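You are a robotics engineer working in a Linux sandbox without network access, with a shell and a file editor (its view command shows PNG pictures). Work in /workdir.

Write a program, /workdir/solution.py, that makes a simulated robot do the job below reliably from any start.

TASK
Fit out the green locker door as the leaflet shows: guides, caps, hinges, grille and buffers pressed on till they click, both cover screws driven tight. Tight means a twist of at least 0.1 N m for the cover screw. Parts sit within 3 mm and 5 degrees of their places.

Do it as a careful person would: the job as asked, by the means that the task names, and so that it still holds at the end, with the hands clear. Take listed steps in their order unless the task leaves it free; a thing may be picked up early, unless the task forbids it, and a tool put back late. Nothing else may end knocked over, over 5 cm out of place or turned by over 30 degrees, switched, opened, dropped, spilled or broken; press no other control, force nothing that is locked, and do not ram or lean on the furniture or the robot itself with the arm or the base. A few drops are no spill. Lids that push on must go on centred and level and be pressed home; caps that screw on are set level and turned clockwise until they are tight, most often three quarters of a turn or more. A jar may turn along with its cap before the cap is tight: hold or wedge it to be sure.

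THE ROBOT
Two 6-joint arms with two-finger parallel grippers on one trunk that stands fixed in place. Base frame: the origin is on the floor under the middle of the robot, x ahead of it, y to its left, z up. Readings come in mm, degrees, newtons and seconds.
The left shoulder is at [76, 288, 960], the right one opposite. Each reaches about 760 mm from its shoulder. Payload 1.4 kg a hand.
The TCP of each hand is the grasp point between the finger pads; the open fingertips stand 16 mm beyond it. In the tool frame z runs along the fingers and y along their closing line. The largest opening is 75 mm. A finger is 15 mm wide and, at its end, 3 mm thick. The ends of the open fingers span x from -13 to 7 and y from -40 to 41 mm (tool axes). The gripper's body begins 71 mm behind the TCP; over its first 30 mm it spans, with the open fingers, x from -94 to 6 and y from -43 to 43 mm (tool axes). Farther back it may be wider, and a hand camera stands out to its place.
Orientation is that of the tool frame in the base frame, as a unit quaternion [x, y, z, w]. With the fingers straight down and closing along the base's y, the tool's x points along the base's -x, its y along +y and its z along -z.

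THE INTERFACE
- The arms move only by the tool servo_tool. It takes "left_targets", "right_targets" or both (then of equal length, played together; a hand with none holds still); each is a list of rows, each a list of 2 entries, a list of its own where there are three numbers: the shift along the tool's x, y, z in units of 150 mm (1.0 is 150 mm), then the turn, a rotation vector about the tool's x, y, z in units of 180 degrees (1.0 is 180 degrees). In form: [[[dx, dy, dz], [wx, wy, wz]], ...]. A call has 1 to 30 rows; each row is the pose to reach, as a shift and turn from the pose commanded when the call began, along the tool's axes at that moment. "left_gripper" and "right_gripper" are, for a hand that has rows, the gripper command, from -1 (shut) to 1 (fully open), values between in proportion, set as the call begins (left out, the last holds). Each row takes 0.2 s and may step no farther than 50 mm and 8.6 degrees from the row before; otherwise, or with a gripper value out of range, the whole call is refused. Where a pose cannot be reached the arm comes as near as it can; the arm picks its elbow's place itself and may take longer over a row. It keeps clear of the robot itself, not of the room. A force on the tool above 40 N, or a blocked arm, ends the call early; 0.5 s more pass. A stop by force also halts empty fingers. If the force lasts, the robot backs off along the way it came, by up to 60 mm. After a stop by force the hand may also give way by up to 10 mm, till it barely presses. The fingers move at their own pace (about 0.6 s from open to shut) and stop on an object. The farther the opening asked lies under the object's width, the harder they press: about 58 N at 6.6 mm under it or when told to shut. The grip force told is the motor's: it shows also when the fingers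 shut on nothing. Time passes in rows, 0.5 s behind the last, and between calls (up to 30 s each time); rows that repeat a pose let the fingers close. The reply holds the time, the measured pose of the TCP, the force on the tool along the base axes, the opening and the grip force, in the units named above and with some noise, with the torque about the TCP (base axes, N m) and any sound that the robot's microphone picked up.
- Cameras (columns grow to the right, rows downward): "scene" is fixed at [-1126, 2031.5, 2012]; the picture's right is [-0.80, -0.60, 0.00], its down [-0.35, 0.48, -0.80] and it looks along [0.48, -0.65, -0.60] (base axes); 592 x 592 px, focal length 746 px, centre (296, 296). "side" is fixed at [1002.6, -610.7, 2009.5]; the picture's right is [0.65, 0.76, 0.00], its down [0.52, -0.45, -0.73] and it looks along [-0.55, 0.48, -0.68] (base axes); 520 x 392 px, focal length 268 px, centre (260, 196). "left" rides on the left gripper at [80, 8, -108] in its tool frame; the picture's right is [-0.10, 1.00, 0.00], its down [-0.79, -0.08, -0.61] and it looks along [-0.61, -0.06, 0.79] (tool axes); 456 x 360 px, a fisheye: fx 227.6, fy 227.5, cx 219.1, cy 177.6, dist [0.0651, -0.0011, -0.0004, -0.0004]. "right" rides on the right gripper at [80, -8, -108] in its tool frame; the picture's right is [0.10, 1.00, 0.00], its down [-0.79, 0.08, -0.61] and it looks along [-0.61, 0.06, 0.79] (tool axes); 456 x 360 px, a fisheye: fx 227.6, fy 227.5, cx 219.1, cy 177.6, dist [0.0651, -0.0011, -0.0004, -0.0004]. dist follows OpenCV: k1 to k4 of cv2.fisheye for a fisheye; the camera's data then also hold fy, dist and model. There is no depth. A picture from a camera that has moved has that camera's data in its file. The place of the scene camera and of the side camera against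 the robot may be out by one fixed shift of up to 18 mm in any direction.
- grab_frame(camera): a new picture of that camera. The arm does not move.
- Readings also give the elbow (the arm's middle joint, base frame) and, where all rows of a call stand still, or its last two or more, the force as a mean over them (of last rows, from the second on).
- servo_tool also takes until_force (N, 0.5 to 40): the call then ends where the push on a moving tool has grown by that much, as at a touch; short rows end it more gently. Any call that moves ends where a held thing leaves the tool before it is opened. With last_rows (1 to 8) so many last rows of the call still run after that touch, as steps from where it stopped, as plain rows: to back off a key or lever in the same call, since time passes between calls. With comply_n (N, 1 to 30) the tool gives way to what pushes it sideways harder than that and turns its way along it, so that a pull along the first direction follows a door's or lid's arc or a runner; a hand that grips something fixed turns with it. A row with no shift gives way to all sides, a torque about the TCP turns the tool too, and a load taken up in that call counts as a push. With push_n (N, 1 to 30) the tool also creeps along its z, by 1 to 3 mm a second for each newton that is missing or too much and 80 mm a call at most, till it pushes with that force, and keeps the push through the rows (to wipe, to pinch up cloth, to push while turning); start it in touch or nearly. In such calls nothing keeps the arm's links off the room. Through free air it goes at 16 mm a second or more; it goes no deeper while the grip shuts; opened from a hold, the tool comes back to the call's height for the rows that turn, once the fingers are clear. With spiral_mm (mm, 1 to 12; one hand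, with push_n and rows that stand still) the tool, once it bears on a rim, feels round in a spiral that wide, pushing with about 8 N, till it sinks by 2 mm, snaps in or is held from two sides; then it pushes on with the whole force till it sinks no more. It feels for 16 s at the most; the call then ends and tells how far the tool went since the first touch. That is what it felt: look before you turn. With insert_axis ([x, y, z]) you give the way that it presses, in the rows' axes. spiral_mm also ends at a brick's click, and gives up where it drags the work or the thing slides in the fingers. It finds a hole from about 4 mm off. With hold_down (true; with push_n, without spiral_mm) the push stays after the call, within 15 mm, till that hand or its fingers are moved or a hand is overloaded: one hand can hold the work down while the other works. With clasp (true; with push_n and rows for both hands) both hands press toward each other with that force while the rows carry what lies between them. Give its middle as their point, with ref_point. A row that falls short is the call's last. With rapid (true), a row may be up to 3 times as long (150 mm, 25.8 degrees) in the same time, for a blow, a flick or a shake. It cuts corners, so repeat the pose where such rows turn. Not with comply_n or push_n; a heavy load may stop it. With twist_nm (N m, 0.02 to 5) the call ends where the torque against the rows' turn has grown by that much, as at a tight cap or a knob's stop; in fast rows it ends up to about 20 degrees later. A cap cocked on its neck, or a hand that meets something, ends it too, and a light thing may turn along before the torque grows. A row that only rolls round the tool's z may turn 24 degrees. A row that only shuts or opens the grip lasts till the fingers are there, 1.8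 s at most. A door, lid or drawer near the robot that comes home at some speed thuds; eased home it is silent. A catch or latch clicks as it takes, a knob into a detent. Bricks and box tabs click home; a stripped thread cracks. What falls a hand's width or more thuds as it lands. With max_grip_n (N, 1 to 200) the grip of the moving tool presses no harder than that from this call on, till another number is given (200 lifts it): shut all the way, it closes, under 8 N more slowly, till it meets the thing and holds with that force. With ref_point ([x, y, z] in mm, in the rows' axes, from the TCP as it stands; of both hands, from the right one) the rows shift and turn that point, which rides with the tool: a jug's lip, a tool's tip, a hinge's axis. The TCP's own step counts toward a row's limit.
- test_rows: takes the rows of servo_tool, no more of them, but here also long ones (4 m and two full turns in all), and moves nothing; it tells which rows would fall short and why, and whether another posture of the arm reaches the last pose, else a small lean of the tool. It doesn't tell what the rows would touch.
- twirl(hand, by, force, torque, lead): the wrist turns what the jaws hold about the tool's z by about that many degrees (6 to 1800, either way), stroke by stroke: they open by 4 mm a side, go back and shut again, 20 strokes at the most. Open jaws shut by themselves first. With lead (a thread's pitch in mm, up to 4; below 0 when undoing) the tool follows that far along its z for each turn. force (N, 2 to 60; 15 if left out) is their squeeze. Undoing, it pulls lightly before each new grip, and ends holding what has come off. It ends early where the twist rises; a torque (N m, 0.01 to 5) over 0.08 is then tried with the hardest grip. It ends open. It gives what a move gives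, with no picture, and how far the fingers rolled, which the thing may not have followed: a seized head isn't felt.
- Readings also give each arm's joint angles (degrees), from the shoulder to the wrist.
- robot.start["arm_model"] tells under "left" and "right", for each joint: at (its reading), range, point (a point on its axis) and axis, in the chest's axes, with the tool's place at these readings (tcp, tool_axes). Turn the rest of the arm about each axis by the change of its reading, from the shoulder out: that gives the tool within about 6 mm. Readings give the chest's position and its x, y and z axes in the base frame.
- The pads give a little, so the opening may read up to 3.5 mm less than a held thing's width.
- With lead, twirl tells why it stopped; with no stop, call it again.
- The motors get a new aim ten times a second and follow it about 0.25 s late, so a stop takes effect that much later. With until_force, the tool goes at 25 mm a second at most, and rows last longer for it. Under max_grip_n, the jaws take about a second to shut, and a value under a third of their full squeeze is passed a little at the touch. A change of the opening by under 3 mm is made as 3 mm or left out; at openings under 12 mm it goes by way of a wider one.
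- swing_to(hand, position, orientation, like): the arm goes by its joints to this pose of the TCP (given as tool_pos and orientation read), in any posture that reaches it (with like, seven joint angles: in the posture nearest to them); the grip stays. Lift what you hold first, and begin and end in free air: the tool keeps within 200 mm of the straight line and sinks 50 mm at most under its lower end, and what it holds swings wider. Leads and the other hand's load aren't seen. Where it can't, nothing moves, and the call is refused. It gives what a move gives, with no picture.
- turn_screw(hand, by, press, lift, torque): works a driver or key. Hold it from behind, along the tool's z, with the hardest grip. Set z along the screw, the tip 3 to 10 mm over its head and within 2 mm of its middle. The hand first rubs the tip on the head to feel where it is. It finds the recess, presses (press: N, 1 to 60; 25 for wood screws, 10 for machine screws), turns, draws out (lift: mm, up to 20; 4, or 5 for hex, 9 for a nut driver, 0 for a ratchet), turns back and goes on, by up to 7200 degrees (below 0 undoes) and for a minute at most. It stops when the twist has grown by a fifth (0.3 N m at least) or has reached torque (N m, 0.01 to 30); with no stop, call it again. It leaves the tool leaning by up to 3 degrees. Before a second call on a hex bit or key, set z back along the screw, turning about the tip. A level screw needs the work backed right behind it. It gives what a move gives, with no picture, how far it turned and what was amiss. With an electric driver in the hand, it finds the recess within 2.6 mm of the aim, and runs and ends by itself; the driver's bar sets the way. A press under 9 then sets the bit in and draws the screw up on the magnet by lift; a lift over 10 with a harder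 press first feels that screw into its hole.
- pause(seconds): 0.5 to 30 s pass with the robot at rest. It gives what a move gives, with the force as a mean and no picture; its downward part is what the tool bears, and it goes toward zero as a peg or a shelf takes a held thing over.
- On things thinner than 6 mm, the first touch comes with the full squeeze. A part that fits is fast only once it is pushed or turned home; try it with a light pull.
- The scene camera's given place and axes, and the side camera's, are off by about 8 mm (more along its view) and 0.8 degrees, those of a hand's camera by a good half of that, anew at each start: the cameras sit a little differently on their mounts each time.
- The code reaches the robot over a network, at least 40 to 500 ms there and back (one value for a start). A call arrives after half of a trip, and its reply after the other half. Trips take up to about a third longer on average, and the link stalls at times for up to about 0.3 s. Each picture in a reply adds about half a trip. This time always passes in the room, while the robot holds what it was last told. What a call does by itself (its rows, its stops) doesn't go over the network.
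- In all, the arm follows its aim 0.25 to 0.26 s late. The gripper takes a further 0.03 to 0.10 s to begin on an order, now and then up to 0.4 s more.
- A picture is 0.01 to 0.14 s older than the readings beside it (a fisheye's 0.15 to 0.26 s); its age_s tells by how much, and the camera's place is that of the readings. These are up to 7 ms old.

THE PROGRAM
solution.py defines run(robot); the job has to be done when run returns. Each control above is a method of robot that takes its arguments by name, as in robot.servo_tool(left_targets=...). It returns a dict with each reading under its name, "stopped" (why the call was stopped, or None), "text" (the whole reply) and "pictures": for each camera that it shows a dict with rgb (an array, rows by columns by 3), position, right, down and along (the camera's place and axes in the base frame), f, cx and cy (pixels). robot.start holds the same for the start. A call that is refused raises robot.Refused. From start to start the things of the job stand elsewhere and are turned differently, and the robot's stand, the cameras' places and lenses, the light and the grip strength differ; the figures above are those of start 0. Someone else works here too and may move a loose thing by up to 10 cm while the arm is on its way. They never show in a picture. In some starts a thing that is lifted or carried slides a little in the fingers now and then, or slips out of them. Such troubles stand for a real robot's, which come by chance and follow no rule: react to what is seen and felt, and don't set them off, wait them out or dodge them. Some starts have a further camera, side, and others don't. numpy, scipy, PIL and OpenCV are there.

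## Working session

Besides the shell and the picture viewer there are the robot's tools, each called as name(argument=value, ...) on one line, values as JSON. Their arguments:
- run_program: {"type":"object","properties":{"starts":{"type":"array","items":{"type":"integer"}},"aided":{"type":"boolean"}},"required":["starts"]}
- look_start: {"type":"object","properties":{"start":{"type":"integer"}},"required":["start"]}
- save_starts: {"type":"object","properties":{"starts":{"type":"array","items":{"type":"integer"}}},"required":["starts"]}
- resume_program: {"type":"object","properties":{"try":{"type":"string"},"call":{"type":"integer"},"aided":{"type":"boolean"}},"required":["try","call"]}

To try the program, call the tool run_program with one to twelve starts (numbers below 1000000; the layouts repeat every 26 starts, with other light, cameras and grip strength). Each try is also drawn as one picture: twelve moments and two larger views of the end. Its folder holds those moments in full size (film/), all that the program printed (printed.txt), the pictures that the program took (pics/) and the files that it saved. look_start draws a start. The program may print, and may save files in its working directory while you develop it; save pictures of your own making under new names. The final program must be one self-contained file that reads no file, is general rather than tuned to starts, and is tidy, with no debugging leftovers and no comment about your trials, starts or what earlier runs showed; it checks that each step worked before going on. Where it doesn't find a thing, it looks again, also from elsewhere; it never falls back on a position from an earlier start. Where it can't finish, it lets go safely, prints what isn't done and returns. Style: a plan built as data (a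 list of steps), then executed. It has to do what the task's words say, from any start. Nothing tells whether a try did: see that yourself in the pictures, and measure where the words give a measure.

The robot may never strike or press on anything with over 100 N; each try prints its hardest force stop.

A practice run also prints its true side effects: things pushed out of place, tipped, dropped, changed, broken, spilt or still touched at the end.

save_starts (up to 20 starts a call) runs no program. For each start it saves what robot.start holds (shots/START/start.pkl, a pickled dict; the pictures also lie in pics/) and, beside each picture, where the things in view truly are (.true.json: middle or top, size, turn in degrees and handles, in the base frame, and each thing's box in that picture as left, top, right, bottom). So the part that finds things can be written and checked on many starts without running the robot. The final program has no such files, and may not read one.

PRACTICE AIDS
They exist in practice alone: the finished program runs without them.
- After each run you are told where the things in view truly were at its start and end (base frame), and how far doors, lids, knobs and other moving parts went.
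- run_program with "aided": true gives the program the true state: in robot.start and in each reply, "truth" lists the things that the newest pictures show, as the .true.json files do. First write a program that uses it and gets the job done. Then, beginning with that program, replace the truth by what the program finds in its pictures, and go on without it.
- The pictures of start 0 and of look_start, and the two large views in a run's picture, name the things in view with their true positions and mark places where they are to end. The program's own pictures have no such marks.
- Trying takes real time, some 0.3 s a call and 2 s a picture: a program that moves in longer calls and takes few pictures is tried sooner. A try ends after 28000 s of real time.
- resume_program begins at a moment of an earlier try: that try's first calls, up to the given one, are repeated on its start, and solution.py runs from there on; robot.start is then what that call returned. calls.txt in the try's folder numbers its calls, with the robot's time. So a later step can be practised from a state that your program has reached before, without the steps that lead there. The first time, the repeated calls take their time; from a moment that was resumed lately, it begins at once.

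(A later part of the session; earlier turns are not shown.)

```bash
cd /workdir; cat src/64_finding.py
```

```text
# ---------------------------------------------------------------- finding parts

LANDMARKS = [(DOOR, np.eye(4)), (BOARD, np.eye(4))]
FURNITURE = LANDMARKS + [(TABLE_TOP, np.eye(4))]
WORKTOP = (-330, -640), (330, 640)
# A tone is the log of red over green, of blue over green and of brightness.
# Each paint has a mean tone, a spread, and a rate at which it gets warmer in the shade.
PAINTS = {name: np.array(numbers, np.float32) for name, numbers in {
    "wood": (0.15, -0.19, -0.08, 0.03, 0.04, 0.25, 0.05), "brown": (0.19, -0.19, -0.4, 0.055, 0.06, 0.45, 0.05),
    "green": (-0.23, -0.145, -0.05, 0.04, 0.04, 0.4, 0.08), "table": (0.0, 0.0, 0.0, 0.022, 0.028, 0.27, 0.02),
    "pin": (-0.21, -0.11, -0.1, 0.08, 0.06, 0.35, 0.05), "paper": (0.03, -0.05, 0.3, 0.035, 0.045, 0.4, 0.05),
    "steel": (-0.005, 0.025, 0.28, 0.025, 0.035, 0.38, 0.06), "white": (0.025, -0.015, 0.35, 0.02, 0.03, 0.4, 0.12),
    "brass": (0.1, -0.52, -0.1, 0.09, 0.1, 0.42, 0.36), "cream": (0.055, -0.16, 0.22, 0.025, 0.04, 0.42, 0.2),
    "slate": (0.025, 0.02, -0.75, 0.055, 0.07, 0.36, 0.1), "rubber": (0.05, -0.02, -1.2, 0.065, 0.085, 0.38, 0.1),
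    "red": (0.98, -0.1, -0.75, 0.12, 0.07, 0.42, 0.1), "amber": (0.5, -0.72, -0.55, 0.09, 0.2, 0.25, 0.3),
    "black": (0.07, -0.12, -0.7, 0.08, 0.14, 0.5, 0.05), "shade": (0.06, -0.08, -0.55, 0.08, 0.1, 0.55, 0.05),
    "print": (-0.02, -0.05, 0.0, 0.09, 0.07, 0.45, 0.0), "hand": (0.03, -0.04, -1.0, 0.06, 0.07, 0.35, 0.0),
    "void": (0.0, 0.0, 0.0, 0.1, 0.1, 0.6, 0.0)}.items()}
SURE, ANYTHING, SLACK, ROUGH = 2.0, 1.5, 0.9, 0.05
LIKE_THE_DOOR = {"green": 1.2, "steel": 0.35}
LOGS = np.log(np.arange(256, dtype=np.float32) + 12)


class Ground(Relief):
    """What loose parts can lie on: the furniture and the parts that are fitted."""

    def __init__(self, fitted=()):
        super().__init__(FURNITURE + list(fitted), *WORKTOP, TABLE - 1)
        self.plateaus = copy.copy(self)
        self.plateaus.heights = cv2.morphologyEx(np.maximum(self.heights, TABLE), cv2.MORPH_OPEN, np.ones((25, 25)))

    def level(self, spots):
        """The height around these spots, but for pins, rims and walls."""
        return self.plateaus.at(spots)

    def laid(self, kind, pose, spot):
        """The pose shifted so that the part lies with its centre over the spot."""
        pose = shifted(pose, (spot - carry(pose, kind.centre)) * (1, 1, 0))
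        return shifted(pose, -Z * self.clearance(carry(pose, kind.filling)))

    def rested(self, kind, pose):
        """The pose to which a part would sink and tip."""
        leans = np.mgrid[-4:5, -4:5, 0:1].reshape(3, -1).T
        centre = carry(pose, kind.centre)
        for step, rounds in ((0.9, 6), (0.2, 1)):
            turns = Rotation.from_rotvec(leans * step, degrees=True).as_matrix()
            for _ in range(rounds):
                sinks = self.clearance((carry(pose, kind.filling) - centre) @ turns.swapaxes(1, 2) + centre)
                lean = leans[np.argmax(sinks - 1e-4 * np.abs(leans).sum(1))]
                pose = nudged(pose, np.r_[0, 0, 0, lean * step], centre)
                if np.abs(lean).max() < 4:
                    break
        return self.laid(kind, pose, centre)


GROUND = Ground()


def likelihood(tones, paint):
    """The log of how likely these tones are for a paint."""
    red, blue, light = np.moveaxis(tones - paint[..., :3], -1, 0)
    red_spread, blue_spread, light_spread, warming = np.moveaxis(paint[..., 3:], -1, 0)
    grain = np.clip(1 - 0.9 * light, 0.85, 2.2)
    hue = ((red + 0.4 * warming * light) / red_spread) ** 2 + ((blue - warming * light) / blue_spread) ** 2
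    return (-3.5 * np.log1p((hue / grain ** 2 + (light / light_spread) ** 2) / 4)
            - np.log(red_spread * blue_spread * light_spread * grain))


def widened(mask, size):
    return cv2.dilate(mask.astype(np.uint8), np.ones((size, size))) > 0


class Evidence:
    """What a view says about things that lie there besides the known bodies."""

    def __init__(self, view, bodies, ground=GROUND):
        self.view, self.bodies, self.ground = view, list(bodies), ground
        logs = cv2.LUT(view.rgb, LOGS)
        self.tones = np.dstack([logs[..., 0] - logs[..., 1], logs[..., 2] - logs[..., 1], logs.mean(-1)])
        self.known, self.heights, self.trust = np.zeros((3, *view.blind.shape), np.float32)
        drawing = view.draw(self.bodies, None, 1, 1)
        paints = np.array(drawing.paints)
        tops = [drawing.inner((paints == name)[drawing.label]) & ~view.blind for name in ("wood", "green", "table")]
        tinted = np.concatenate([self.tones[top] - PAINTS[name][:3] for top, name in zip(tops, ("wood", "green"))])
        if len(tinted) > 2000:
            view.arm.cast = np.median(tinted, 0)
        self.tones -= view.arm.cast
        self.expect(drawing, np.ones(view.blind.shape, bool))
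        for top, name, level, tight in zip(tops, ("wood", "green", "table"), (0, FLOOR, TABLE),
                                           ((0.03, 0.035, 0.08), (0.03, 0.03, 0.08), (0.02, 0.025, 0.045))):
            flat = top & (np.abs(self.heights - level) < 0.1) & (self.trust == 1)
            bare = self.open_ground(flat) if name == "table" else flat
            lighter = (self.tones - self.smooth(bare, PAINTS[name][:3], PAINTS[name][3:6]))[flat]
            shaded = np.maximum(self.known[flat] - np.where(lighter[:, 2] > 0, 2.5, 1), ANYTHING)
            self.known[flat] = np.maximum(likelihood(lighter, np.r_[0, 0, 0, tight, 0]), shaded)

    def expect(self, drawing, mask):
        """Take what a drawing shows at these pixels as known."""
        area, label = drawing.area, drawing.inner(drawing.label)
        names, paint = np.unique(drawing.paints, return_inverse=True)
        known, square = np.full(label.shape, ANYTHING, np.float32), np.ones((3, 3))
        for index in np.unique(paint[label]):
            mine = widened(paint[label] == index, 3)
            known[mine] = np.maximum(known[mine], likelihood(self.tones[area][mine], PAINTS[names[index]]))
        edges = cv2.morphologyEx(drawing.group[label].astype(np.float32), cv2.MORPH_GRADIENT, square) > 0
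        trust = np.where(edges, 0.5, 1) * ~self.view.blind[area] * (label > 0) * np.where(names == "print", 0.3, 1)[paint[label]]
        heights = self.view.camera[2, 3] + drawing.inner(np.tensordot(self.view.camera[2, :3], drawing.rays, 1) / drawing.nearness)
        for old, new in ((self.known, known), (self.trust, trust), (self.heights, heights)):
            old[area][mask] = new[mask]

    def add(self, body):
        drawing = self.view.draw([body] + self.bodies, self.view.window(*body, 3), 1, 1)
        mine = widened(drawing.inner(drawing.owner[drawing.label] == 0), 3)
        self.expect(drawing, mine)
        self.trust[drawing.area][mine] *= 0.3
        self.bodies.append(body)

    def open_ground(self, flat):
        """The wide stretches of a flat top that no sharp edge fences off."""
        slope = np.hypot(*np.gradient(cv2.GaussianBlur(self.tones[..., 2], (0, 0), 1.2)))
        calm = cv2.erode((flat & (slope < 0.02)).astype(np.uint8), np.ones((3, 3)))
        _, patch, sizes, _ = cv2.connectedComponentsWithStats(calm, connectivity=4)
        return (calm > 0) & (sizes[patch, cv2.CC_STAT_AREA] > 0.3 * sizes[1:, cv2.CC_STAT_AREA].max(initial=0))

    def smooth(self, flat, mean, spread):
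        """The tone of a flat top around each pixel, with its soft shadows but without what lies on it."""
        tones, flat = self.tones[1::4, 1::4], flat[1::4, 1::4]
        local = np.broadcast_to(mean, tones.shape)
        for width, share in ((10, 1), (5, 0.6), (2.5, 0.4), (1.5, 0.25)):
            weight = flat * np.exp(-0.5 * (((tones - local) / (spread * (1, 1, share))) ** 2).sum(-1))
            sums = cv2.GaussianBlur(np.dstack([(tones - local) * weight[..., None], weight]).astype(np.float32), (0, 0), width)
            local = local + sums[..., :3] / (sums[..., 3:] + 0.03)
        return cv2.resize(local, self.tones.shape[1::-1])

    def odds(self, paint, top):
        """For each pixel, the odds that this paint shows there on something no higher than the top."""
        odds = np.clip(likelihood(self.tones, PAINTS[paint]) - self.known, -SURE, SURE) * self.trust
        odds[(odds < 0) & (self.heights > top + 8)] *= 0.3
        return odds

    def traces(self, paint):
        """For each pixel, the sharp edge there that no known body explains, at twice its angle, and how the colour speaks for a paint."""
        down, across = np.gradient(cv2.GaussianBlur(self.tones[..., 2], (0, 0), 1.1) - cv2.GaussianBlur(self.tones[..., 2], (0, 0), 3))
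        edge = (down - 1j * across) ** 2 / (down ** 2 + across ** 2 + 0.008 ** 2) * ~widened(self.trust < 1, 3)
        unlike = np.clip(likelihood(self.tones, PAINTS[paint]) - ANYTHING, -SURE, 0) * self.trust
        return np.dstack([edge.real, edge.imag, unlike + np.maximum(self.odds(paint, np.inf), 0)]).astype(np.float32)

    def colours(self, body, paint):
        """How much better the colours are explained with this body, the pixels that it takes, and how dark its holes are."""
        drawing = self.view.draw([body] + self.bodies, self.view.window(*body, 5), 1, 1)
        label = drawing.inner(drawing.label)
        mine = drawing.owner[label] == 0
        tones, trust, known = (values[drawing.area] for values in (self.tones, self.trust, self.known))
        inside = np.tanh((likelihood(tones[mine], np.array([PAINTS[name] for name in drawing.paints])[label[mine]]) - known[mine]) / (2 * SURE))
        ring = widened(mine, 9) & ~widened(mine, 3)
        around = np.tanh((likelihood(tones[ring], PAINTS[paint]) - known[ring]) / (2 * SURE))
        pits = mine & (np.array(drawing.paints) == "black")[label] & (trust > 0)
        rims = mine & widened(pits, 5) & ~pits
        depth = np.tanh((tones[rims, 2].mean() - tones[pits, 2].mean() - 0.17) / 0.15) if rims.any() else 0
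        return inside @ trust[mine] - np.maximum(around - 0.2, 0) @ trust[ring], trust[mine].sum(), depth * min(pits.sum(), 40) ** 0.5

    def edges(self, body):
        """How much better the edges are explained with this body, and the tiles that its edges cross."""
        window = self.view.window(*body, 2)
        drawing, empty = self.view.draw([body] + self.bodies, window), self.view.draw(self.bodies, window)
        crossed = drawing.by_tile(sum(drawing.inner(border) for border in drawing.borders([0])))
        chosen = np.nonzero((crossed > 0) & (drawing.by_tile(self.view.blind[drawing.area]) < 0.5))
        if not len(chosen[0]):
            return 0.0, 0
        image = cv2.LUT(self.view.rgb, 60 * LOGS)
        return (empty.misfit(image, chosen) - drawing.misfit(image, chosen)).sum(), len(chosen[0])


def paint_plans(evidence, paints, grid):
    """For each paint, how well the views agree on it just above each cell of the ground."""
    best = -np.inf
    for height in (4, 14):
        level, total = np.dstack([grid[..., :2], evidence[0].ground.level(grid) + height]), 0
        for each in evidence:
            total += each.view.plan(np.dstack([~each.view.blind * np.float32(1)] + [each.odds(paint, height) for paint in paints]), level)
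        best = np.maximum(best, total[..., 1:] / (total[..., :1] + 4))
    return dict(zip(paints, np.moveaxis(np.maximum(best, -0.2), -1, 0)))


def likely_spots(kind, plan, grid, count):
    """The peaks of a paint's plan, at the size of this kind of part."""
    plan, spots = cv2.GaussianBlur(plan, (0, 0), np.clip(kind.girth / 4, 2.5, 10) / (grid[1, 0, 0] - grid[0, 0, 0])), []
    while len(spots) < count and plan.max() > 0.02:
        spots.append(grid[np.unravel_index(plan.argmax(), plan.shape)])
        plan[np.linalg.norm(grid - spots[-1], axis=-1) < np.clip(kind.model.radius * 0.9, 18, 45)] = 0
    return spots


def best_views(evidence, points, count):
    """The views that show the points largest, from different sides if they can."""
    middle, chosen = points.mean(0), []
    worth = {each: each.view.sees(points).mean() / np.linalg.norm(each.view.camera[:3, 3] - middle) ** 2 for each in evidence}
    while len(chosen) < count and max(worth.values(), default=0) > 0:
        chosen.append(max(worth, key=worth.get))
        for each in worth:
            apart = angle_between(each.view.camera[:3, 3] - middle, chosen[-1].view.camera[:3, 3] - middle)
            worth[each] *= (each is not chosen[-1]) * min(1, 0.4 + apart / 40)
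    return chosen


def outlines(kind, evidence, poses, spot, reach):
    """For each pose, the shift within reach at which the part's outline best covers its paint, and how well."""
    cell, level = kind.cell, evidence[0].ground.level(spot)
    half, slide = int((kind.model.radius * 1.15 + 25) / cell), int(reach / cell)
    grid = level_grid(spot - (half + slide) * cell, spot + (half + slide + 0.5) * cell, cell, level)
    plans = np.dstack([each.view.plan(each.odds(kind.paint, level), grid) for each in evidence])
    plans = np.maximum(plans, plans / 2).astype(np.float32)
    worth = np.array([SURE * each.view.plan(each.trust, grid[half:, half:][:2 * slide + 2, :2 * slide + 2]).mean() + 0.1 for each in evidence])
    eyes = np.array([each.view.camera[:3, 3] for each in evidence], np.float32)[:, None]
    found = []
    for pose in poses:
        points = carry(pose, kind.filling).astype(np.float32)
        cast = eyes[..., :2] + (points[:, :2] - eyes[..., :2]) * (eyes[..., 2:] - level) / np.maximum(eyes[..., 2:] - points[:, 2:], 20)
        cells = np.clip((cast - spot[:2]) / cell + half + 0.5, 0, 2 * half).astype(int)
        low, high = cells.min((0, 1)), cells.max((0, 1)) + 1
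        outline = np.zeros((*(high - low), len(eyes)), np.float32)
        outline[cells[..., 0] - low[0], cells[..., 1] - low[1], np.arange(len(eyes))[:, None]] = 1
        scores = cv2.matchTemplate(plans[low[0]:high[0] + 2 * slide, low[1]:high[1] + 2 * slide], outline, cv2.TM_CCORR)
        shift = (np.array(np.unravel_index(scores.argmax(), scores.shape)) - slide) * cell
        found.append((scores.max(), shifted(pose, (*shift, 0)), scores.max() / (outline.sum((0, 1)) @ worth)))
    return sorted(found, key=first, reverse=True)


def rough_poses(kind, evidence, spot, count):
    """The most promising poses of a part near a spot."""
    radius, ground = kind.model.radius, evidence[0].ground
    step, rests = np.degrees(2.6 * kind.cell / radius), kind.rests[:1 if kind.big else None]
    poses = [ground.laid(kind, pose, spot) for rest, _ in rests for pose in kind.headings(rest, step * 1.5)]
    found = outlines(kind, evidence, poses, spot, max(14, radius * 0.9))
    log("      rough", kind.name, spot, "%.2f" % found[0][2])  #DBG
    if found[0][2] < ROUGH:
        return []
    spot = carry(found[0][1], kind.centre) * (1, 1, 0)
    poses = [pose for rest, _ in kind.rests for pose in kind.headings(rest, step)]
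    if radius > 40:
        axis = np.argmax(kind.model.high - kind.model.low)
        poses = [pose for pose in poses if any(abs(pose[:3, axis] @ other[:3, axis]) > np.cos(np.radians(2 * step)) for _, other, _ in found[:6])]
    around = np.array([X, Y, -X, -Y])
    heights = ground.level(spot + around * radius * 0.8)
    slope = (heights > heights.min() + 4) @ around
    if slope.any() and kind.tumbles:
        leans = (20, 40) if radius < 30 else (np.degrees(6 / radius), np.degrees(13 / radius))
        poses += [frame(turn=np.cross(unit(slope), Z) * lean) @ pose for lean in leans for pose in poses]
    chosen = []
    for _, pose, _ in outlines(kind, evidence, [ground.laid(kind, pose, spot) for pose in poses], spot, 10):
        if len(chosen) < count and all(np.linalg.norm(kind.apart(pose, other)[3:]) > 35 for other in chosen):
            chosen.append(pose)
    return chosen


def tumbled_poses(kind, evidence, spot, count):
    """Poses around a spot, however tilted, in which the long edges of a part lie best on edges in the views."""
    random, traces = np.random.default_rng(0), [each.traces(kind.paint) for each in evidence]
    edges = np.concatenate([solid.edges for solid in kind.model.solids]) - kind.centre
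    lengths = np.linalg.norm(edges[:, 1] - edges[:, 0], axis=1)
    edges, lengths = (values[lengths > kind.model.radius / 4] for values in (edges, lengths))
    inside = random.choice(kind.filling, 24) - kind.centre
    points = np.r_[inside, np.linspace(edges[:, 0], edges[:, 1], 7).reshape(-1, 3)].astype(np.float32)

    def scores(poses, fields):
        total = 0
        for each, field in zip(evidence, fields):
            pixels = each.view.lens.project(carry((inverse(each.view.camera) @ poses).astype(np.float32), points)).astype(np.float32)
            lines = pixels[:, len(inside):].reshape(len(poses), 7, -1, 2)
            ways = np.diff(lines, axis=1) @ (1, 1j)
            middles = (lines[:, 1:] + lines[:, :-1]).reshape(len(poses), -1, 2) / 2
            seen = (cv2.remap(field, middles, None, cv2.INTER_LINEAR) @ (1, 1j, 0)).reshape(ways.shape)
            total += (seen * np.exp(-2j * np.angle(ways))).real.mean(1) @ lengths / lengths.sum()
            total += 0.1 * cv2.remap(field, pixels[:, :len(inside)], None, cv2.INTER_LINEAR)[..., 2].mean(1)
        return total

    def shaken(poses, shifts, turns):
        poses = poses.copy()
        poses[:, :3, :3] = Rotation.from_rotvec(random.normal(0, turns, (len(poses), 3)), degrees=True).as_matrix() @ poses[:, :3, :3]
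        poses[:, :3, 3] += random.normal(0, shifts, (len(poses), 3))
        return poses

    rests = [pose @ frame(kind.centre) for rest, steadiness in kind.rests if steadiness > 10 for pose in kind.headings(rest, 3)]
    poses = []
    for blur in (6, 4, 2.5, 1.5):
        fields = [cv2.GaussianBlur(each, (0, 0), blur) * np.float32([blur / 2, blur / 2, 1]) for each in traces]
        for _ in range(30 * (blur == 6)):
            some = shaken(frame(spot) @ random.choice(rests, 2000), (50, 50, 0), (7, 7, 2))
            some[:, 2, 3] -= evidence[0].ground.clearance(carry(some, points)) + random.uniform(-4, 8, len(some))
            poses += list(some[np.argsort(-scores(some, fields))[:5]])
        poses = np.array(poses)
        for size in blur * np.array([1.5, 1, 1, 0.6, 0.6, 0.4]):
            some = shaken(np.repeat(poses, 16, 0), 0.8 * size, size * 50 / kind.model.radius)
            some[:, :3, :3] = some[:, :3, :3] @ Rotation.from_rotvec(np.outer(random.normal(0, size, len(some)), Y), degrees=True).as_matrix()
            some[::16] = poses
            worth = scores(some, fields).reshape(-1, 16)
            poses = some[16 * np.arange(len(poses)) + worth.argmax(1)][np.argsort(-worth.max(1))]
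        poses = poses[:len(poses) * 2 // 3]
    chosen = []
    for pose in poses @ frame(-kind.centre):
        if len(chosen) < count and not any(within(kind.apart(pose, other), 8, 10) for other in chosen):
            chosen.append(pose)
    return chosen


def judged(kind, pose, evidence):
    """The part at this pose, with how much of the views it explains and how well."""
    colours, pixels, holes = np.sum([each.colours((kind.model, pose), kind.paint) for each in evidence], 0)
    edges, tiles = np.sum([each.edges((kind.model, pose)) for each in evidence], 0)
    sharpness, on_door = edges / (tiles + 2), (np.abs(carry(pose, kind.centre)) < DOOR.high + 10)[:2].all()
    tint = 2 * colours / (pixels + 20) + SLACK + on_door * LIKE_THE_DOOR.get(kind.paint, 0)
    if on_door and kind.paint == "green":
        colours, sharpness = max(colours, 0), 1.4 * sharpness
    part = Part(kind, pose, colours / 30 + edges + holes, min(tint, sharpness), sharpness)
    part.info = "%d/%.2f/%.2f" % (part.score, tint - SLACK, sharpness)  #DBG
    return part


def refined(kind, pose, evidence, scales, level=False, freedom=1.0):
    """The part near this pose that fits the views; a level one only slides and turns about the upright."""
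    turn = min(12, 300 / kind.model.radius)
    prior = np.array([6, 6, 4, turn, turn, turn]) * freedom * ((1, 1, 0.1 / freedom, 0.01, 0.01, 1) if level else 1)
    others = {each.view: each.bodies for each in evidence}
    part = judged(kind, fit_body(kind.model, pose, list(others), others.get, prior, scales), evidence)
    part.level = level
    return part


def settled(part, evidence):
    """The part in the nearest pose in which it would lie still, if the views allow that."""
    other = part
    for _ in range(2):
        other = refined(part.kind, evidence[0].ground.rested(part.kind, other.pose), evidence, (1,), True)
    return other if other.score > 0.87 * part.score else part


def ranked(parts):
    return sorted(parts, key=lambda part: -part.score)


def find_near(kind, evidence, spot):
    """The best account of a part of this kind near the spot, or None."""
    radius = kind.model.radius
    around = np.array([X, Y, -X, -Y, 0 * Z]) * min(radius, 80) * 0.6
    evidence = best_views(evidence, spot + around + evidence[0].ground.level(spot) * Z, 4)
    return best_account(kind, evidence, rough_poses(kind, evidence, spot, 6 if radius < 45 else 3)) if evidence else None


def find_fallen(lost, evidence):
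    """The best account of a part where it was lost, or, for a big one, however it lies around there. Or None."""
    kind, evidence = lost.kind, best_views(evidence, lost.centre + np.array([X, Y, -X, -Y]) * lost.kind.model.radius / 2, 5)
    if not evidence:
        return None
    stayed = refined(kind, lost.pose, evidence, (4, 2, 2, 1, 1))
    if not kind.big:
        return stayed
    ground, random = evidence[0].ground, np.random.default_rng(len(evidence))
    poses = [stayed.pose] + tumbled_poses(kind, evidence, lost.centre, 6)
    parts = ranked(refined(kind, pose, evidence, (2, 2, 1)) for pose in poses + [ground.rested(kind, pose) for pose in poses])
    parts = [part for part in parts if np.mean(ground.clearance(carry(part.pose, kind.filling)[:, None]) < -5) < 0.15] or parts
    for k, rank in enumerate((0, 1, 0, 2) * 6):
        if parts[0].sharpness < 0.9:
            near = parts.pop(rank % len(parts))
            pose = nudged(near.pose @ frame(turn=random.normal(0, 5) * Y), random.normal(0, 3, 6), near.centre)
            other = refined(kind, ground.rested(kind, pose) if k % 8 < 4 else pose, evidence, (2, 2, 1, 1))
            parts = ranked(parts + ranked([near, other])[:1])
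    return best_account(kind, evidence, [part.pose for part in parts[:2]])


def best_account(kind, evidence, poses):
    """The part that fits the views best near one of these poses or their twins, or None."""
    parts = ranked(refined(kind, pose, evidence, (2, 2, 1)) for pose in poses)
    if not parts or parts[0].merit < 0.3:
        return None
    parts = ranked(refined(kind, part.pose, evidence, (2, 1, 1)) for part in parts[:2])
    still = settled(parts[0], evidence)
    best = ranked([parts[0], still])[0]
    parts = ranked([best] + [refined(kind, pose, evidence, (2, 1, 1)) for pose in kind.twins(best.pose)])
    parts.insert(0, still if parts[0] is best else settled(parts[0], evidence))
    log("   ", kind.name, parts[0].centre.round(), parts[0].level, *["%s t%d" % (p.info, angle_between(p.pose[:3, 2], Z)) for p in parts])  #DBG
    return parts[0]


def overlap(a, b):
    """The share of the smaller of two parts that lies within the other."""
    small, large = sorted((a, b), key=lambda part: part.kind.model.radius)
    return np.mean(large.kind.model.distance(carry(inverse(large.pose) @ small.pose, small.kind.filling[::5])) < 1)


def find_leaflet(evidence):
    """The leaflet: roughly from what hides the table, then from its white margin."""
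    kind, grid = KINDS["leaflet"], level_grid((BOARD.high[0] + 24, -600), (330, 600), 6, TABLE)
    plan = sum(each.view.plan(np.clip(7.5 - each.known, -SURE, SURE) * each.trust, grid) for each in evidence)
    plan /= sum(each.view.plan(each.trust, grid) for each in evidence) + 1
    pose = best_rectangle(plan, grid, (0, -215), (120, 215), range(-20, 21, 2))[1]
    views = [each.view for each in best_views(evidence, carry(pose, kind.filling[::50]), 6)]
    slope = unit((145, 0, 261))
    edge = np.array([4 * Z + y * Y for y in range(-200, 201, 25)] + [4 * Z + up * slope + side * 210 * Y for side in BOTH for up in range(10, 130, 15)])
    inward = np.where(edge[:, 2:] > 4, -np.sign(edge[:, 1:2]) * Y, slope)
    for reach, cell, inset in ((10, 8, 7), (4, 2.5, 4)):
        steps = np.mgrid[-reach:reach + 1, -reach:reach + 1, -5:6].reshape(3, -1).T * (cell, cell, cell / 7)
        poses = np.array([nudged(pose, np.r_[x, y, 0, 0, 0, turn]) for x, y, turn in steps])
        contrast = 0
        for view in views:
            light = np.where(view.blind, np.nan, np.log(view.rgb.sum(-1) + 30))
            inside, outside = (map_coordinates(light, view.project(carry(poses, edge + side * inset * inward)).T[::-1], order=0, cval=np.nan) for side in BOTH)
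            contrast += np.nansum(np.clip(inside - outside, -0.2, 0.2), 0)
        pose = poses[contrast.argmax()]
    return Part(kind, pose)


def find_parts(evidence, names, closer, low=WORKTOP[0], high=WORKTOP[1], plain=0.9):
    """Yields as many of the named parts as the views show, the plainest first. Each one becomes known to the evidence.

    closer(spot) gives more evidence on a doubtful find."""
    found, tried, names, grid = [], [], list(names), level_grid(low, high, 3, 0)
    ground = evidence[0].ground
    taken = Relief(evidence[0].bodies, *WORKTOP, TABLE - 1)
    leaflet = Relief([body for body in evidence[0].bodies if body[0] is SHAPES["leaflet"]], *WORKTOP, TABLE - 1)

    def account(kind, spot):
        for other, place, part in tried:
            if other is kind and np.linalg.norm(place - spot) < 8:
                return part
        tried.append([kind, spot, find_near(kind, evidence, spot)])
        return tried[-1][2]

    def in_the_open(part):
        return leaflet.at(part.centre) < part.centre[2] + 5 and all(overlap(part, other) < 0.15 for other in found)

    def believed(part):
        rivals = [account(kind, part.centre * (1, 1, 0)) for kind in map(KINDS.get, sorted(set(names)))
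                  if kind.bulk > part.kind.bulk and likelihood(PAINTS[part.kind.paint][:3], PAINTS[kind.paint]) > 3]
        part = ranked([part] + [rival for rival in rivals if rival and rival.merit > 0.9 and overlap(rival, part) > 0.3])[0]
        if part.merit > 1.25 or not part.kind.tumbles:
            return part
        more = closer(part.centre)
        evidence.extend(more)
        better = find_near(part.kind, evidence, part.centre * (1, 1, 0)) if more else part
        for entry in tried:
            entry[2] = better if entry[2] is part else entry[2]
        return better if better and better.plainness > plain else None

    for count, least in ((2, 1.4), (5, 1.25), (6, 0.9), (10, 0.5), (25, 0.5)):
        plans = paint_plans(evidence, sorted({KINDS[name].paint for name in names}), grid) if names else {}
        for kind in sorted((KINDS[name] for name in names), key=lambda kind: -kind.bulk):
            if kind.name not in names or (count < 6 and kind.model.radius < 13 and len(set(names)) > 1):
                continue
            free = (ground.at(grid) >= TABLE) & ~widened(taken.at(grid) > ground.at(grid), 3)
            offers = []
            for spot in likely_spots(kind, plans[kind.paint] * free, grid, count):
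                part = account(kind, spot)
                if part and part.merit > least and in_the_open(part):
                    offers.append(part)
                    if part.merit > 1.4:
                        break
            part = next(filter(None, map(believed, sorted(offers, key=lambda part: -part.merit)[:3])), None)
            if part:
                found.append(part)
                names.remove(part.kind.name)
                tried = [each for each in tried if np.linalg.norm((each[1] - part.centre)[:2]) > part.kind.model.radius + 20]
                log("found", part.kind.name, part.centre.round(), part.info, part.level)  #DBG
                taken.add(*part.body)
                for each in evidence:
                    each.add(part.body)
                yield part
```

```bash
cd /workdir; cat src/60_bench.py; cat dev/dbg.py; cat dev/wrap.py; cat dev/wrap_drop.py; cat dev/build.py; cat src/99_debug.py
```

```text
# ---------------------------------------------------------------- what the cameras see

CLEAR_OF_HAND = ((0, 0), (456, 280))


@dataclass(eq=False)
class Part:
    kind: Kind
    pose: np.ndarray
    score: float = 0.0
    merit: float = 0.0
    sharpness: float = 0.0
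    level: bool = False
    sure: bool = True
    seen_close: bool = False
    fitted: bool = False
    step: "Step | None" = None
    seat: np.ndarray | None = None
    host: "Part | None" = None

    @property
    def body(self):
        return self.kind.model, self.pose

    @property
    def centre(self):
        return carry(self.pose, self.kind.centre)

    @property
    def plainness(self):
        """Its merit, less where that rests on few pixels."""
        return self.merit * np.sqrt(np.clip(self.score / 35, 0, 1))


class View:
    """A picture from a hand, with the pose and the opening of that hand."""

    def __init__(self, arm, picture):
        self.arm, self.lens, self.pose, self.gap = arm, arm.lens, arm.pose, arm.gap
        self.joints, self.slack = arm.joints, arm.slack
        self.rgb = np.asarray(picture["rgb"], np.uint8)

    def image(self, scale):
        return self.rgb if scale == 1 else cv2.resize(self.rgb.astype(np.float32), None, fx=1 / scale, fy=1 / scale, interpolation=cv2.INTER_AREA)

    @property
    def camera(self):
        return self.pose @ self.arm.mount

    def blind(self):
        """Where the hand, or the edge of the lens, hides the room."""
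        hidden = self.draw([], None, 1, 1).label[RIM:-RIM, RIM:-RIM] > 0
        hidden[CLEAR_OF_HAND[1][1] - 20:] = True
        hidden |= self.lens.table(1, 1)[2, RIM:-RIM, RIM:-RIM] < np.cos(np.radians(60))
        return cv2.dilate(hidden.astype(np.uint8), np.ones((7, 7))) > 0

    def sees(self, points):
        u, v = np.clip(self.project(points), 0, self.lens.size - 1).astype(int).T
        return ~self.blind[v, u] & (np.minimum(np.minimum(u, v), self.lens.size[0] - 1 - u) > 0)

    def project(self, points):
        return self.lens.project(carry(inverse(self.camera), points))

    def plan(self, values, grid):
        """Values of the pixels, summed into the cells of a grid in the room."""
        pixels = self.project(grid).astype(np.float32)
        (a, b), (c, d) = np.moveaxis(np.gradient(pixels, axis=(0, 1)), -1, 1)
        return (cv2.remap(values, pixels, None, cv2.INTER_LINEAR).T * np.abs(a * d - b * c).T).T

    def draw(self, bodies, window, scale=1, fine=2):
        """A drawing of these bodies, and after them the hand."""
        eye = inverse(self.camera)
        bodies = bodies + gripper_bodies(self.arm.hand, self.pose, self.gap)
        return Drawing(self.lens, [(model, eye @ pose) for model, pose in bodies], window, scale, fine)

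    def window(self, model, pose, margin=8):
        pixels = self.project(carry(pose, model.outline))
        return pixels.min(0) - margin, pixels.max(0) + margin


def fit_mount(arm, views):
    """Find how the camera sits on its hand, from the fingers in its pictures."""
    given, step = nudged(arm.mount, np.array([0, 0, 0, 0, 0.5, 0])), np.zeros(6)
    for scale in (8, 4, 4, 2, 2, 1, 1):
        arm.mount = nudged(given, step)
        found = [(view.draw([], CLEAR_OF_HAND, scale).marks(view.image(scale), [1, 2]), frame((0, view.gap / 2, 0)))
                 for view in views]
        step, _ = least_squares(lambda x: np.concatenate(
            [marks.errors(arm.lens, inverse(nudged(given, x)) @ pose) for marks, pose in found]) / (1 + len(views)),
            [5, 4, 5, 0.3, 0.3, 0.3], step)
    arm.mount = nudged(given, step)


def fit_view(view, landmarks, others, prior, scales):
    """Move the view's pose till the landmarks lie where the picture shows them. Gives the information and the share that agree."""
    guess, step = view.pose, np.zeros(6)
    for scale in scales:
        marks = view.draw(landmarks + others, CLEAR_OF_HAND, scale).marks(view.image(scale), range(len(landmarks)))

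        def errors(x):
            return marks.errors(view.lens, inverse(nudged(guess, x) @ view.arm.mount) @ landmarks[0][1]) / 3

        step, information = least_squares(errors, prior, step, knee=0.8)
        view.pose = nudged(guess, step)
    return information, np.sum(np.abs(errors(step)) < 0.6) / (len(marks.spreads) + 10)


def fit_body(model, guess, views, others, prior, scales):
    """The pose near the guess at which the views show a body; others(view) lists what else is there.

    The body's size is left a little free, so that it does not decide how far away the body is."""
    middle, step = carry(guess, model.middle), np.zeros(7)
    prior = block_diag(prior if np.ndim(prior) == 2 else np.diag(np.square(prior)), 1.5 ** 2)
    for scale in scales:
        pose, found = nudged(guess, step[:6], middle), []
        for view in views:
            drawing = view.draw([(model, pose)] + others(view), view.window(model, pose, 4 + 2 * scale), scale)
            found.append((view.lens, inverse(view.camera), drawing.marks(view.image(scale), [0])))

        def errors(x):
            moved = nudged(guess, x[:6], middle) @ frame(-model.middle * x[6] / 100, np.eye(3) * (1 + x[6] / 100))
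            return np.concatenate([marks.errors(lens, eye @ moved) / 2 for lens, eye, marks in found])

        step, _ = least_squares(errors, prior, step, knee=1.2, rounds=3)
    return nudged(guess, step[:6], middle)


def level_grid(low, high, cell, height):
    grid = np.moveaxis(np.mgrid[low[0]:high[0]:cell, low[1]:high[1]:cell], 0, -1)
    return np.dstack([grid, np.broadcast_to(height, grid.shape[:2])])


def best_rectangle(plan, grid, low, high, headings):
    """The most that a rectangle can cover of a plan, and its pose there."""
    cell, best = grid[1, 0, 0] - grid[0, 0, 0], []
    around = np.moveaxis(np.mgrid[-40:41, -40:41], 0, -1) * cell
    for heading in headings:
        spots = around @ rot(heading * Z)[:2, :2]
        inside = ((spots > low) & (spots < high)).all(-1).astype(np.float32)
        scores = cv2.filter2D(plan, -1, inside, borderType=cv2.BORDER_CONSTANT)
        best.append((scores.max(), frame(grid[np.unravel_index(scores.argmax(), scores.shape)], heading * Z)))
    return max(best, key=first)


def find_kit(views):
    """The pose of the kit, in the frame of the views, at which the door best covers the green in their pictures."""
    masks, found = [], []
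    for view in views:
        red, green, blue = np.moveaxis(cv2.blur(view.rgb + np.float32(8), (3, 3)), -1, 0)
        masks.append(np.clip((green / np.maximum(red, blue) - 1.06) * 20, -1, 1) * ~view.blind)
    for height in range(670, 870, 10):
        grid = level_grid((150, -600), (950, 600), 6, height)
        plan = sum(view.plan(mask, grid) for view, mask in zip(views, masks))
        found.append(best_rectangle(plan, grid, DOOR.low[:2], DOOR.high[:2], range(-32, 33, 4)))
    score, pose = max(found, key=first)
    return shifted(pose, -DOOR.middle) if score > 8000 else None
import numpy as np,time
np.set_printoptions(precision=1,suppress=True,linewidth=200)
LOG=None;T0=time.time()
SKIP=('left_','right_','chest','head','time_s','left joints','right joints')
def log(*a,**k):
    global LOG
    if LOG is None: LOG=open('trace.txt','w')
    print(*a,file=LOG,flush=True,**k)
def extra(r): return ' | '.join(l for l in r['text'].split('\n') if l and not l.startswith(SKIP+('stop',)))
def trace(arm,rows,options):
    r=arm.reply;h=arm.hand
    log('%6.1f'%r['time_s'],h[0],len(rows),{k.split('_',1)[1] if k.startswith(h) else k:np.round(v,2).tolist() for k,v in options.items() if k!='insert_axis'},arm.pose[:3,3],'F',arm.force,'Mz',r[h+'_ft_torque'][2],'gap',arm.gap,r[h+'_grip_force'],(r['stopped'] or '')[:110],extra(r))
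N=[0]
def show(bench,view,part,tag):
    import cv2,lib,os
    from shape import overlay
    os.makedirs('o',exist_ok=True);N[0]+=1
    eye=lib.inverse(view.camera);c=view.project(part.centre);h=max(28,min(150,part.kind.model.radius*1.3*228/np.linalg.norm(view.camera[:3,3]-part.centre)))
    B=[part.body]+lib.FURNITURE+lib.gripper_bodies(view.arm.hand,view.pose,view.gap)+[p.body for p in bench.parts if p.fitted and p.kind is not part.kind]
    im=overlay(view.lens,view.image(1).astype(np.float32),[(m,eye@T) for m,T in B],(c-h,c+h),max(1,int(round(130/h))),[0,1],gamma=.9)
    cv2.putText(im,'%d %s'%(N[0],tag),(2,12),0,.45,(0,255,255),1)
    cv2.imwrite('o/%03d%s.png'%(N[0],tag),im);log('   pic',N[0],'call',getattr(bench.robot,'n',0))
def describe(R,hold,tool):
    if hold is None: return ''
    G=len(R.grips.poses);g=hold%G;W=R.grips.ways[g//72]
    return '%s p%d pad%d pitch%d sl%d'%('lr'[hold//G],[p is W[0] for p in R.kind.pinches].index(True),list(W[0].pads).index(W[2]),np.degrees(np.arctan2(-tool[2,0],-tool[2,2])),np.degrees(np.arcsin(tool[2,1])))
CAP=[4600]
class Overtime(Exception): pass
class Counted:
    def __init__(s,robot,n=0): s.r=robot;s.n=n;s.start=robot.start;s.Refused=robot.Refused;s.truth={}
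    def __getattr__(s,k):
        f=getattr(s.r,k)
        def g(**kw):
            r=f(**kw);s.n+=1
            if r.get('time_s',0)>CAP[0]: CAP[0]+=200;raise Overtime()
            return r
        return g
def kind_named(n):
    import lib;return lib.KINDS[n]
def save(f,name,k):
    import pickle,copyreg,lib
    copyreg.pickle(lib.Kind,lambda k:(kind_named,(k.name,)))
    R=f.robot;T=[a.lens.tables for a in f.arms];f.robot=None
    for a in f.arms: a.robot=None;a.lens.tables={}
    pickle.dump((f,k,R.n),open(name,'wb'));f.robot=R
    for a,t in zip(f.arms,T): a.robot=R;a.lens.tables=t
def dev_run(robot,steps=None,resume=None,goon=True,patch=None):
    import lib,pickle,traceback
    if resume:
        f,k0,n=pickle.load(open(resume,'rb'));f.robot=R=Counted(robot,n)
        for a in f.arms: a.robot=R;a.read(robot.start)
        if patch: k0=patch(f) or k0
    else:
        R=Counted(robot);f=lib.Fitter(R);k0=0;f.survey()
        log('# surveyed',len(f.parts),'real %.0f cpu %.0f'%(time.time()-T0,time.process_time()),hwm())
    bad=[]
    for k,st in enumerate(lib.PLAN):
        if k<k0 or (steps is not None and k not in steps): continue
        STEP[0]=k;save(f,'state%02d.pkl'%k,k);log('# %d %s %s call %d real %.0f cpu %.0f'%(k,st.action,st.name,R.n,time.time()-T0,time.process_time()),hwm())
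        try: f.persist(getattr(f,st.action),st)
        except Exception as e:
            log('# FAILED',traceback.format_exc() if not isinstance(e,lib.Trouble) else e);bad.append('%d %s'%(k,e))
            try: f.finish()
            except Exception: log(traceback.format_exc())
            if not goon or len(bad)>3 or isinstance(e,Overtime): break
    f.finish();save(f,'state99.pkl',99);log('# end real %.0f cpu %.0f'%(time.time()-T0,time.process_time()),hwm());print('failed:',bad)
K=[0]
def keep(f,*what):
    import pickle,copyreg,lib
    if not KEEP[0]: return
    K[0]+=1;save(f,'search%02d.pkl'%K[0],what);log('  keep',K[0],what[0])
KEEP=[False]
def force_drops(steps,seed):
    """Open the fingers part way through the first long carry of these steps."""
    import lib
    rng=np.random.default_rng(seed);call=lib.Arm.call;KEEP[0]=True
    def dropping(arm,rows,opening=None,**o):
        if arm.load and STEP[0] in steps and len(rows)>=9 and np.linalg.norm(rows[-1][:3,3])>70 and not o:
            steps.remove(STEP[0]);n=int(len(rows)*rng.uniform(.45,.9))
            call(arm,rows[:n]);log('  DROP',arm.load.part.kind.name,arm.pose[:3,3]);call(arm,[np.eye(4)]*4,min(75,arm.gap+25));call(arm,[rows[n-1]@lib.inverse(rows[n-1])]*4,0)
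            raise lib.Mishap('forced drop')
        return call(arm,rows,opening,**o)
    lib.Arm.call=dropping
STEP=[-1]
import sys; sys.path.insert(0,'/workdir/dev')
import lib,dbg
def run(robot):
    dbg.dev_run(robot)
import sys; sys.path.insert(0,'/workdir/dev')
import lib,dbg,numpy as np
def run(robot):
    seed=int(abs(robot.start['left_orientation'][0]*1e3+robot.start['left_tool_pos'][0]*10+robot.start['right_tool_pos'][1]*1000))
    rng=np.random.default_rng(seed)
    steps=[10,18]+[int(rng.choice(c)) for c in ([1,2,3,4,5],[7,8],[11,19,21],[15,16])]
    dbg.log('drops',steps);dbg.force_drops(steps,seed);dbg.CAP[0]=3200
    dbg.dev_run(robot,steps=[0,1,2,3,4,5,6,7,8,9,10,11,15,16,18,19,21])
import glob,sys,re
def build(final=False):
    text=''.join(open(f).read() for f in sorted(glob.glob('/workdir/src/[0-9]*.py')))
    if final: text=''.join(l for l in text.splitlines(True) if '#DBG' not in l)
    return text
if __name__=='__main__':
    open('/workdir/dev/lib.py','w').write(build())
    if 'dbg' in sys.argv: open('/workdir/solution.py','w').write(build())
    if 'final' in sys.argv: open('/workdir/solution.py','w').write(build(True))
import sys; sys.path.insert(0, '/workdir/dev')  #DBG
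from dbg import trace, log, show, describe, keep  #DBG
import traceback  #DBG
```

```bash
cd /workdir; ls; ls runs 2>/dev/null | tail -5; cat dev/t.sh; cat src/25_kinds.py
```

```text
dev
pics
runs
shots
solution.py
src
src_042
src_049
start0
v
049_start214
049_start218
049_start229
049_start231
049_start233
# t.sh RUNDIR FROM TO : the steps' log without the routine lines
sed -n "/^# ${2:-0} /,/^# ${3:-end} /p" /workdir/runs/$1*/trace.txt | grep -v -E -e "^ *[0-9.]+ [lr] [0-9]+ \{(.gripper.: -?[0-9.]+)?\} .*[0-9] +$" -e '   way [0-9]+ 0$' -e '      rough' ${X:+-e "$X"} | sed -e 's/  */ /g' -e 's/\[ /[/g' -e "s/'//g" -e 's/stopped in row [0-9]* ([a-z]* hand): //' -e 's/; the commanded pose is now.* the [a-z]* tool went/ went/' -e 's/ Mz [-0-9.]* gap \([0-9.]*\) [0-9.]*/ g\1/' -e 's/np.float64//g' -e 's/push_n: //' -e 's/ call [0-9]*$//' | uniq | awk '/^ pic/{printf " p%s",$2;next}{printf "\n%s",substr($0,1,'${W:-150}')}'


# ---------------------------------------------------------------- kinds of parts

ROUND = [frame(turn=Z * angle) for angle in range(0, 360, 15)]
HALF_TURN = ROUND[::12]


class Pinch(NamedTuple):
    """A point between the pads, their closing line, the width there, a cost, and where on the pads (x, z, cost) it may lie."""
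    centre: tuple
    axis: np.ndarray
    width: float
    cost: float
    pads: tuple = ((0, 2, 0), (0, 7, 0.05), (0, 10.5, 0.15), (0, 13, 0.35), (3.5, 13, 0.55), (-3, 13, 0.55))


class Kind:
    """A kind of part: its shape, its main paint, the turns that leave it as it was, where it can be pinched and how far it gives there.

    A long one has eyes that go over pins."""

    def __init__(self, name, paint, symmetry=ROUND[:1], pinches=(), give=0.8, eyes=()):
        self.name, self.model, self.paint, self.symmetry, self.give = name, SHAPES[name], paint, symmetry, give
        self.pinches = [Pinch(*pinch) for pinch in pinches]
        self.cell, self.girth = float(np.clip(self.model.radius / 20, 1.5, 4)), np.median(self.model.high - self.model.low)
        self.filling = self.model.filling(0.7 * self.cell)
        self.centre, self.bulk, self.tumbles = self.filling.mean(0), ConvexHull(self.model.corners).area, bool(pinches)
        self.skin = np.concatenate([solid.edge_points(8) for solid in self.model.solids])
        self.eyes = np.reshape(eyes, (-1, 3))
        self.feet = self.eyes if len(eyes) > 1 else self.centre[None]
        self.faint, self.big = paint == "steel" and self.model.radius < 15, self.model.radius > 70

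    def apart(self, a, b):
        """The least step between two poses of such a part, about its centre."""
        steps = [offset(a @ turn @ frame(self.centre), b @ frame(self.centre)) for turn in self.symmetry]
        step = min(steps, key=lambda step: np.linalg.norm(step[3:]))
        if self.symmetry is ROUND:
            step[3:] = rotvec(turn_onto(b[:3, 2], a[:3, 2]))
        return step

    def rests(self):
        """The poses in which it lies still with its centre over the origin, each with the tilt that would tip it."""
        if not self.tumbles:
            return [(frame(-self.centre * (1, 1, 0) - self.model.low[2] * Z), 90)]
        found, corners = [], self.model.corners - self.centre
        if self.symmetry is ROUND:
            sides = np.array(list(itertools.product(BOTH, BOTH)))
            corners = np.array([(*side * np.hypot(x, y).round(2), z) for x, y, z in self.model.corners for side in sides]) - self.centre * Z
        for *down, height in np.unique(np.round(ConvexHull(corners).equations, 4), axis=0) * (1, 1, 1, -1):
            pose = frame(height * Z, turn_onto(down, -Z))
            points = carry(pose, corners)
            inset = cv2.pointPolygonTest(cv2.convexHull(points[points[:, 2] < 0.1, :2].astype(np.float32)), (0, 0), True)
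            found.append((pose @ frame(-self.centre), np.degrees(np.arctan2(inset, height))))
        rests = []
        for pose, steadiness in sorted(found, key=lambda rest: -rest[1]):
            if steadiness > -4 and all(angle_between(pose[2, :3], (other @ turn)[2, :3]) > 30
                                      for other, _ in rests for turn in self.symmetry):
                rests.append((pose, steadiness))
        return rests

    def twins(self, pose):
        """The poses in which it would look much the same."""
        poses = [pose]
        for axis in (Z, X, Y):
            other = pose @ nudged(np.eye(4), np.r_[0, 0, 0, 180 * axis], self.model.middle)
            if self.tumbles and all(np.linalg.norm(self.apart(other, each)[3:]) > 10 for each in poses):
                poses.append(other)
        return poses[1:]

    def headings(self, rest, step):
        """The rest turned about the upright in steps of about so many degrees, but for turns that change nothing."""
        same = sum(angle_between(rest[2, :3], (rest @ turn)[2, :3]) < 1 for turn in self.symmetry)
        return [frame(turn=Z * angle) @ rest for angle in np.linspace(0, 360 / same, max(1, round(360 / same / step)), False)]


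KINDS = {kind.name: kind for kind in (
    Kind("lock case", "steel", pinches=[((0, y, 8), X, 50, abs(y) / 60) for y in (0, 18, -18)]),
    Kind("barrel", "brass", pinches=[((0, 0, 19), X, 15.2, 0), ((0, 0, 12), X, 15.2, 0), ((0, 5.4, 19), Y, 26.1, 0.15),
                                     ((0, 0, 12.7), Z, 25.7, 0.2)]),
    Kind("follower", "brass", HALF_TURN, [((0, 0, 23), Y, 8, 0), ((0, 0, 9), Y, 15, 0.1), ((0, 0, 20.5), X, 35, 0.4)]),
    Kind("dead bolt", "slate", pinches=[((-8, 0, 18), Y, 11.6, 0), ((-8, 0, 18), X, 13.3, 0.05), ((0, 0, 6.5), Y, 14, 0.1),
                                        ((0, 0, 5.5), X, 38, 0.2), ((-8, 0, 11.7), Z, 23.5, 0.2)]),
    Kind("rod guide", "white", HALF_TURN, [((0, 0, 13), X, 26, 0), ((0, 0, 19), X, 26, 0), ((0, 0, 11), Y, 15.6, 0.1)]),
    Kind("latch rod", "steel", [np.eye(4), frame(4 * Z, 180 * Y)],
         [((0, y, 4.3), X, 10, abs(y - 75) / 150) for y in (35, 50, 85, 100)], eyes=[(0, 0, 2)]),
    Kind("lock cover", "green", HALF_TURN, [((0, y, 25), X, 56, abs(y) / 80) for y in (0, 22, -22)] + [((22, 0, 16.5), Z, 33, 0.5)]),
    Kind("cover screw", "steel", ROUND, [((0, 0, 15.7), X, 10.5, 0), ((0, 0, 7), X, 6, 0.3)]),
    Kind("grille", "cream", HALF_TURN, [((0, y, 13.5), X, 35.6, abs(y) / 60) for y in (0, 18, -18)]),
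    Kind("hinge", "steel", pinches=[((14.5, 0, 19.5), Y, 58, 0), ((14.5, 0, 19.5), X, 12.6, 0.3),
                                    *[((14.5, 0, 19.5), rot(-slant * Y) @ X, 12.6, 0.45) for slant in (24, 36)],
                                    ((-2, 0, 1.7), Y, 52, 1.0, [(5.2, 15.2, 0)])]),
    Kind("stiffener", "steel", HALF_TURN, [((0, y, 13), X, 25.6, abs(y) / 80) for y in (0, 25, -25)] + [((11, 0, 7.85), Z, 15.7, 0.5)],
         eyes=[(0, 142 * s, 2) for s in BOTH]),
    Kind("push cap", "rubber", ROUND, [((0, 0, 10.5), X, 15.8, 0), ((0, 0, 9.6), Z, 19.3, 0.3)]),
    Kind("buffer", "red", ROUND, [((0, 0, 11), X, 14, 0), ((0, 0, 15), X, 14, 0.05), ((0, 0, 11), Z, 22, 0.1)], 3.5),
    Kind("screwdriver", "amber"),
    Kind("leaflet", "print"),
)}
```

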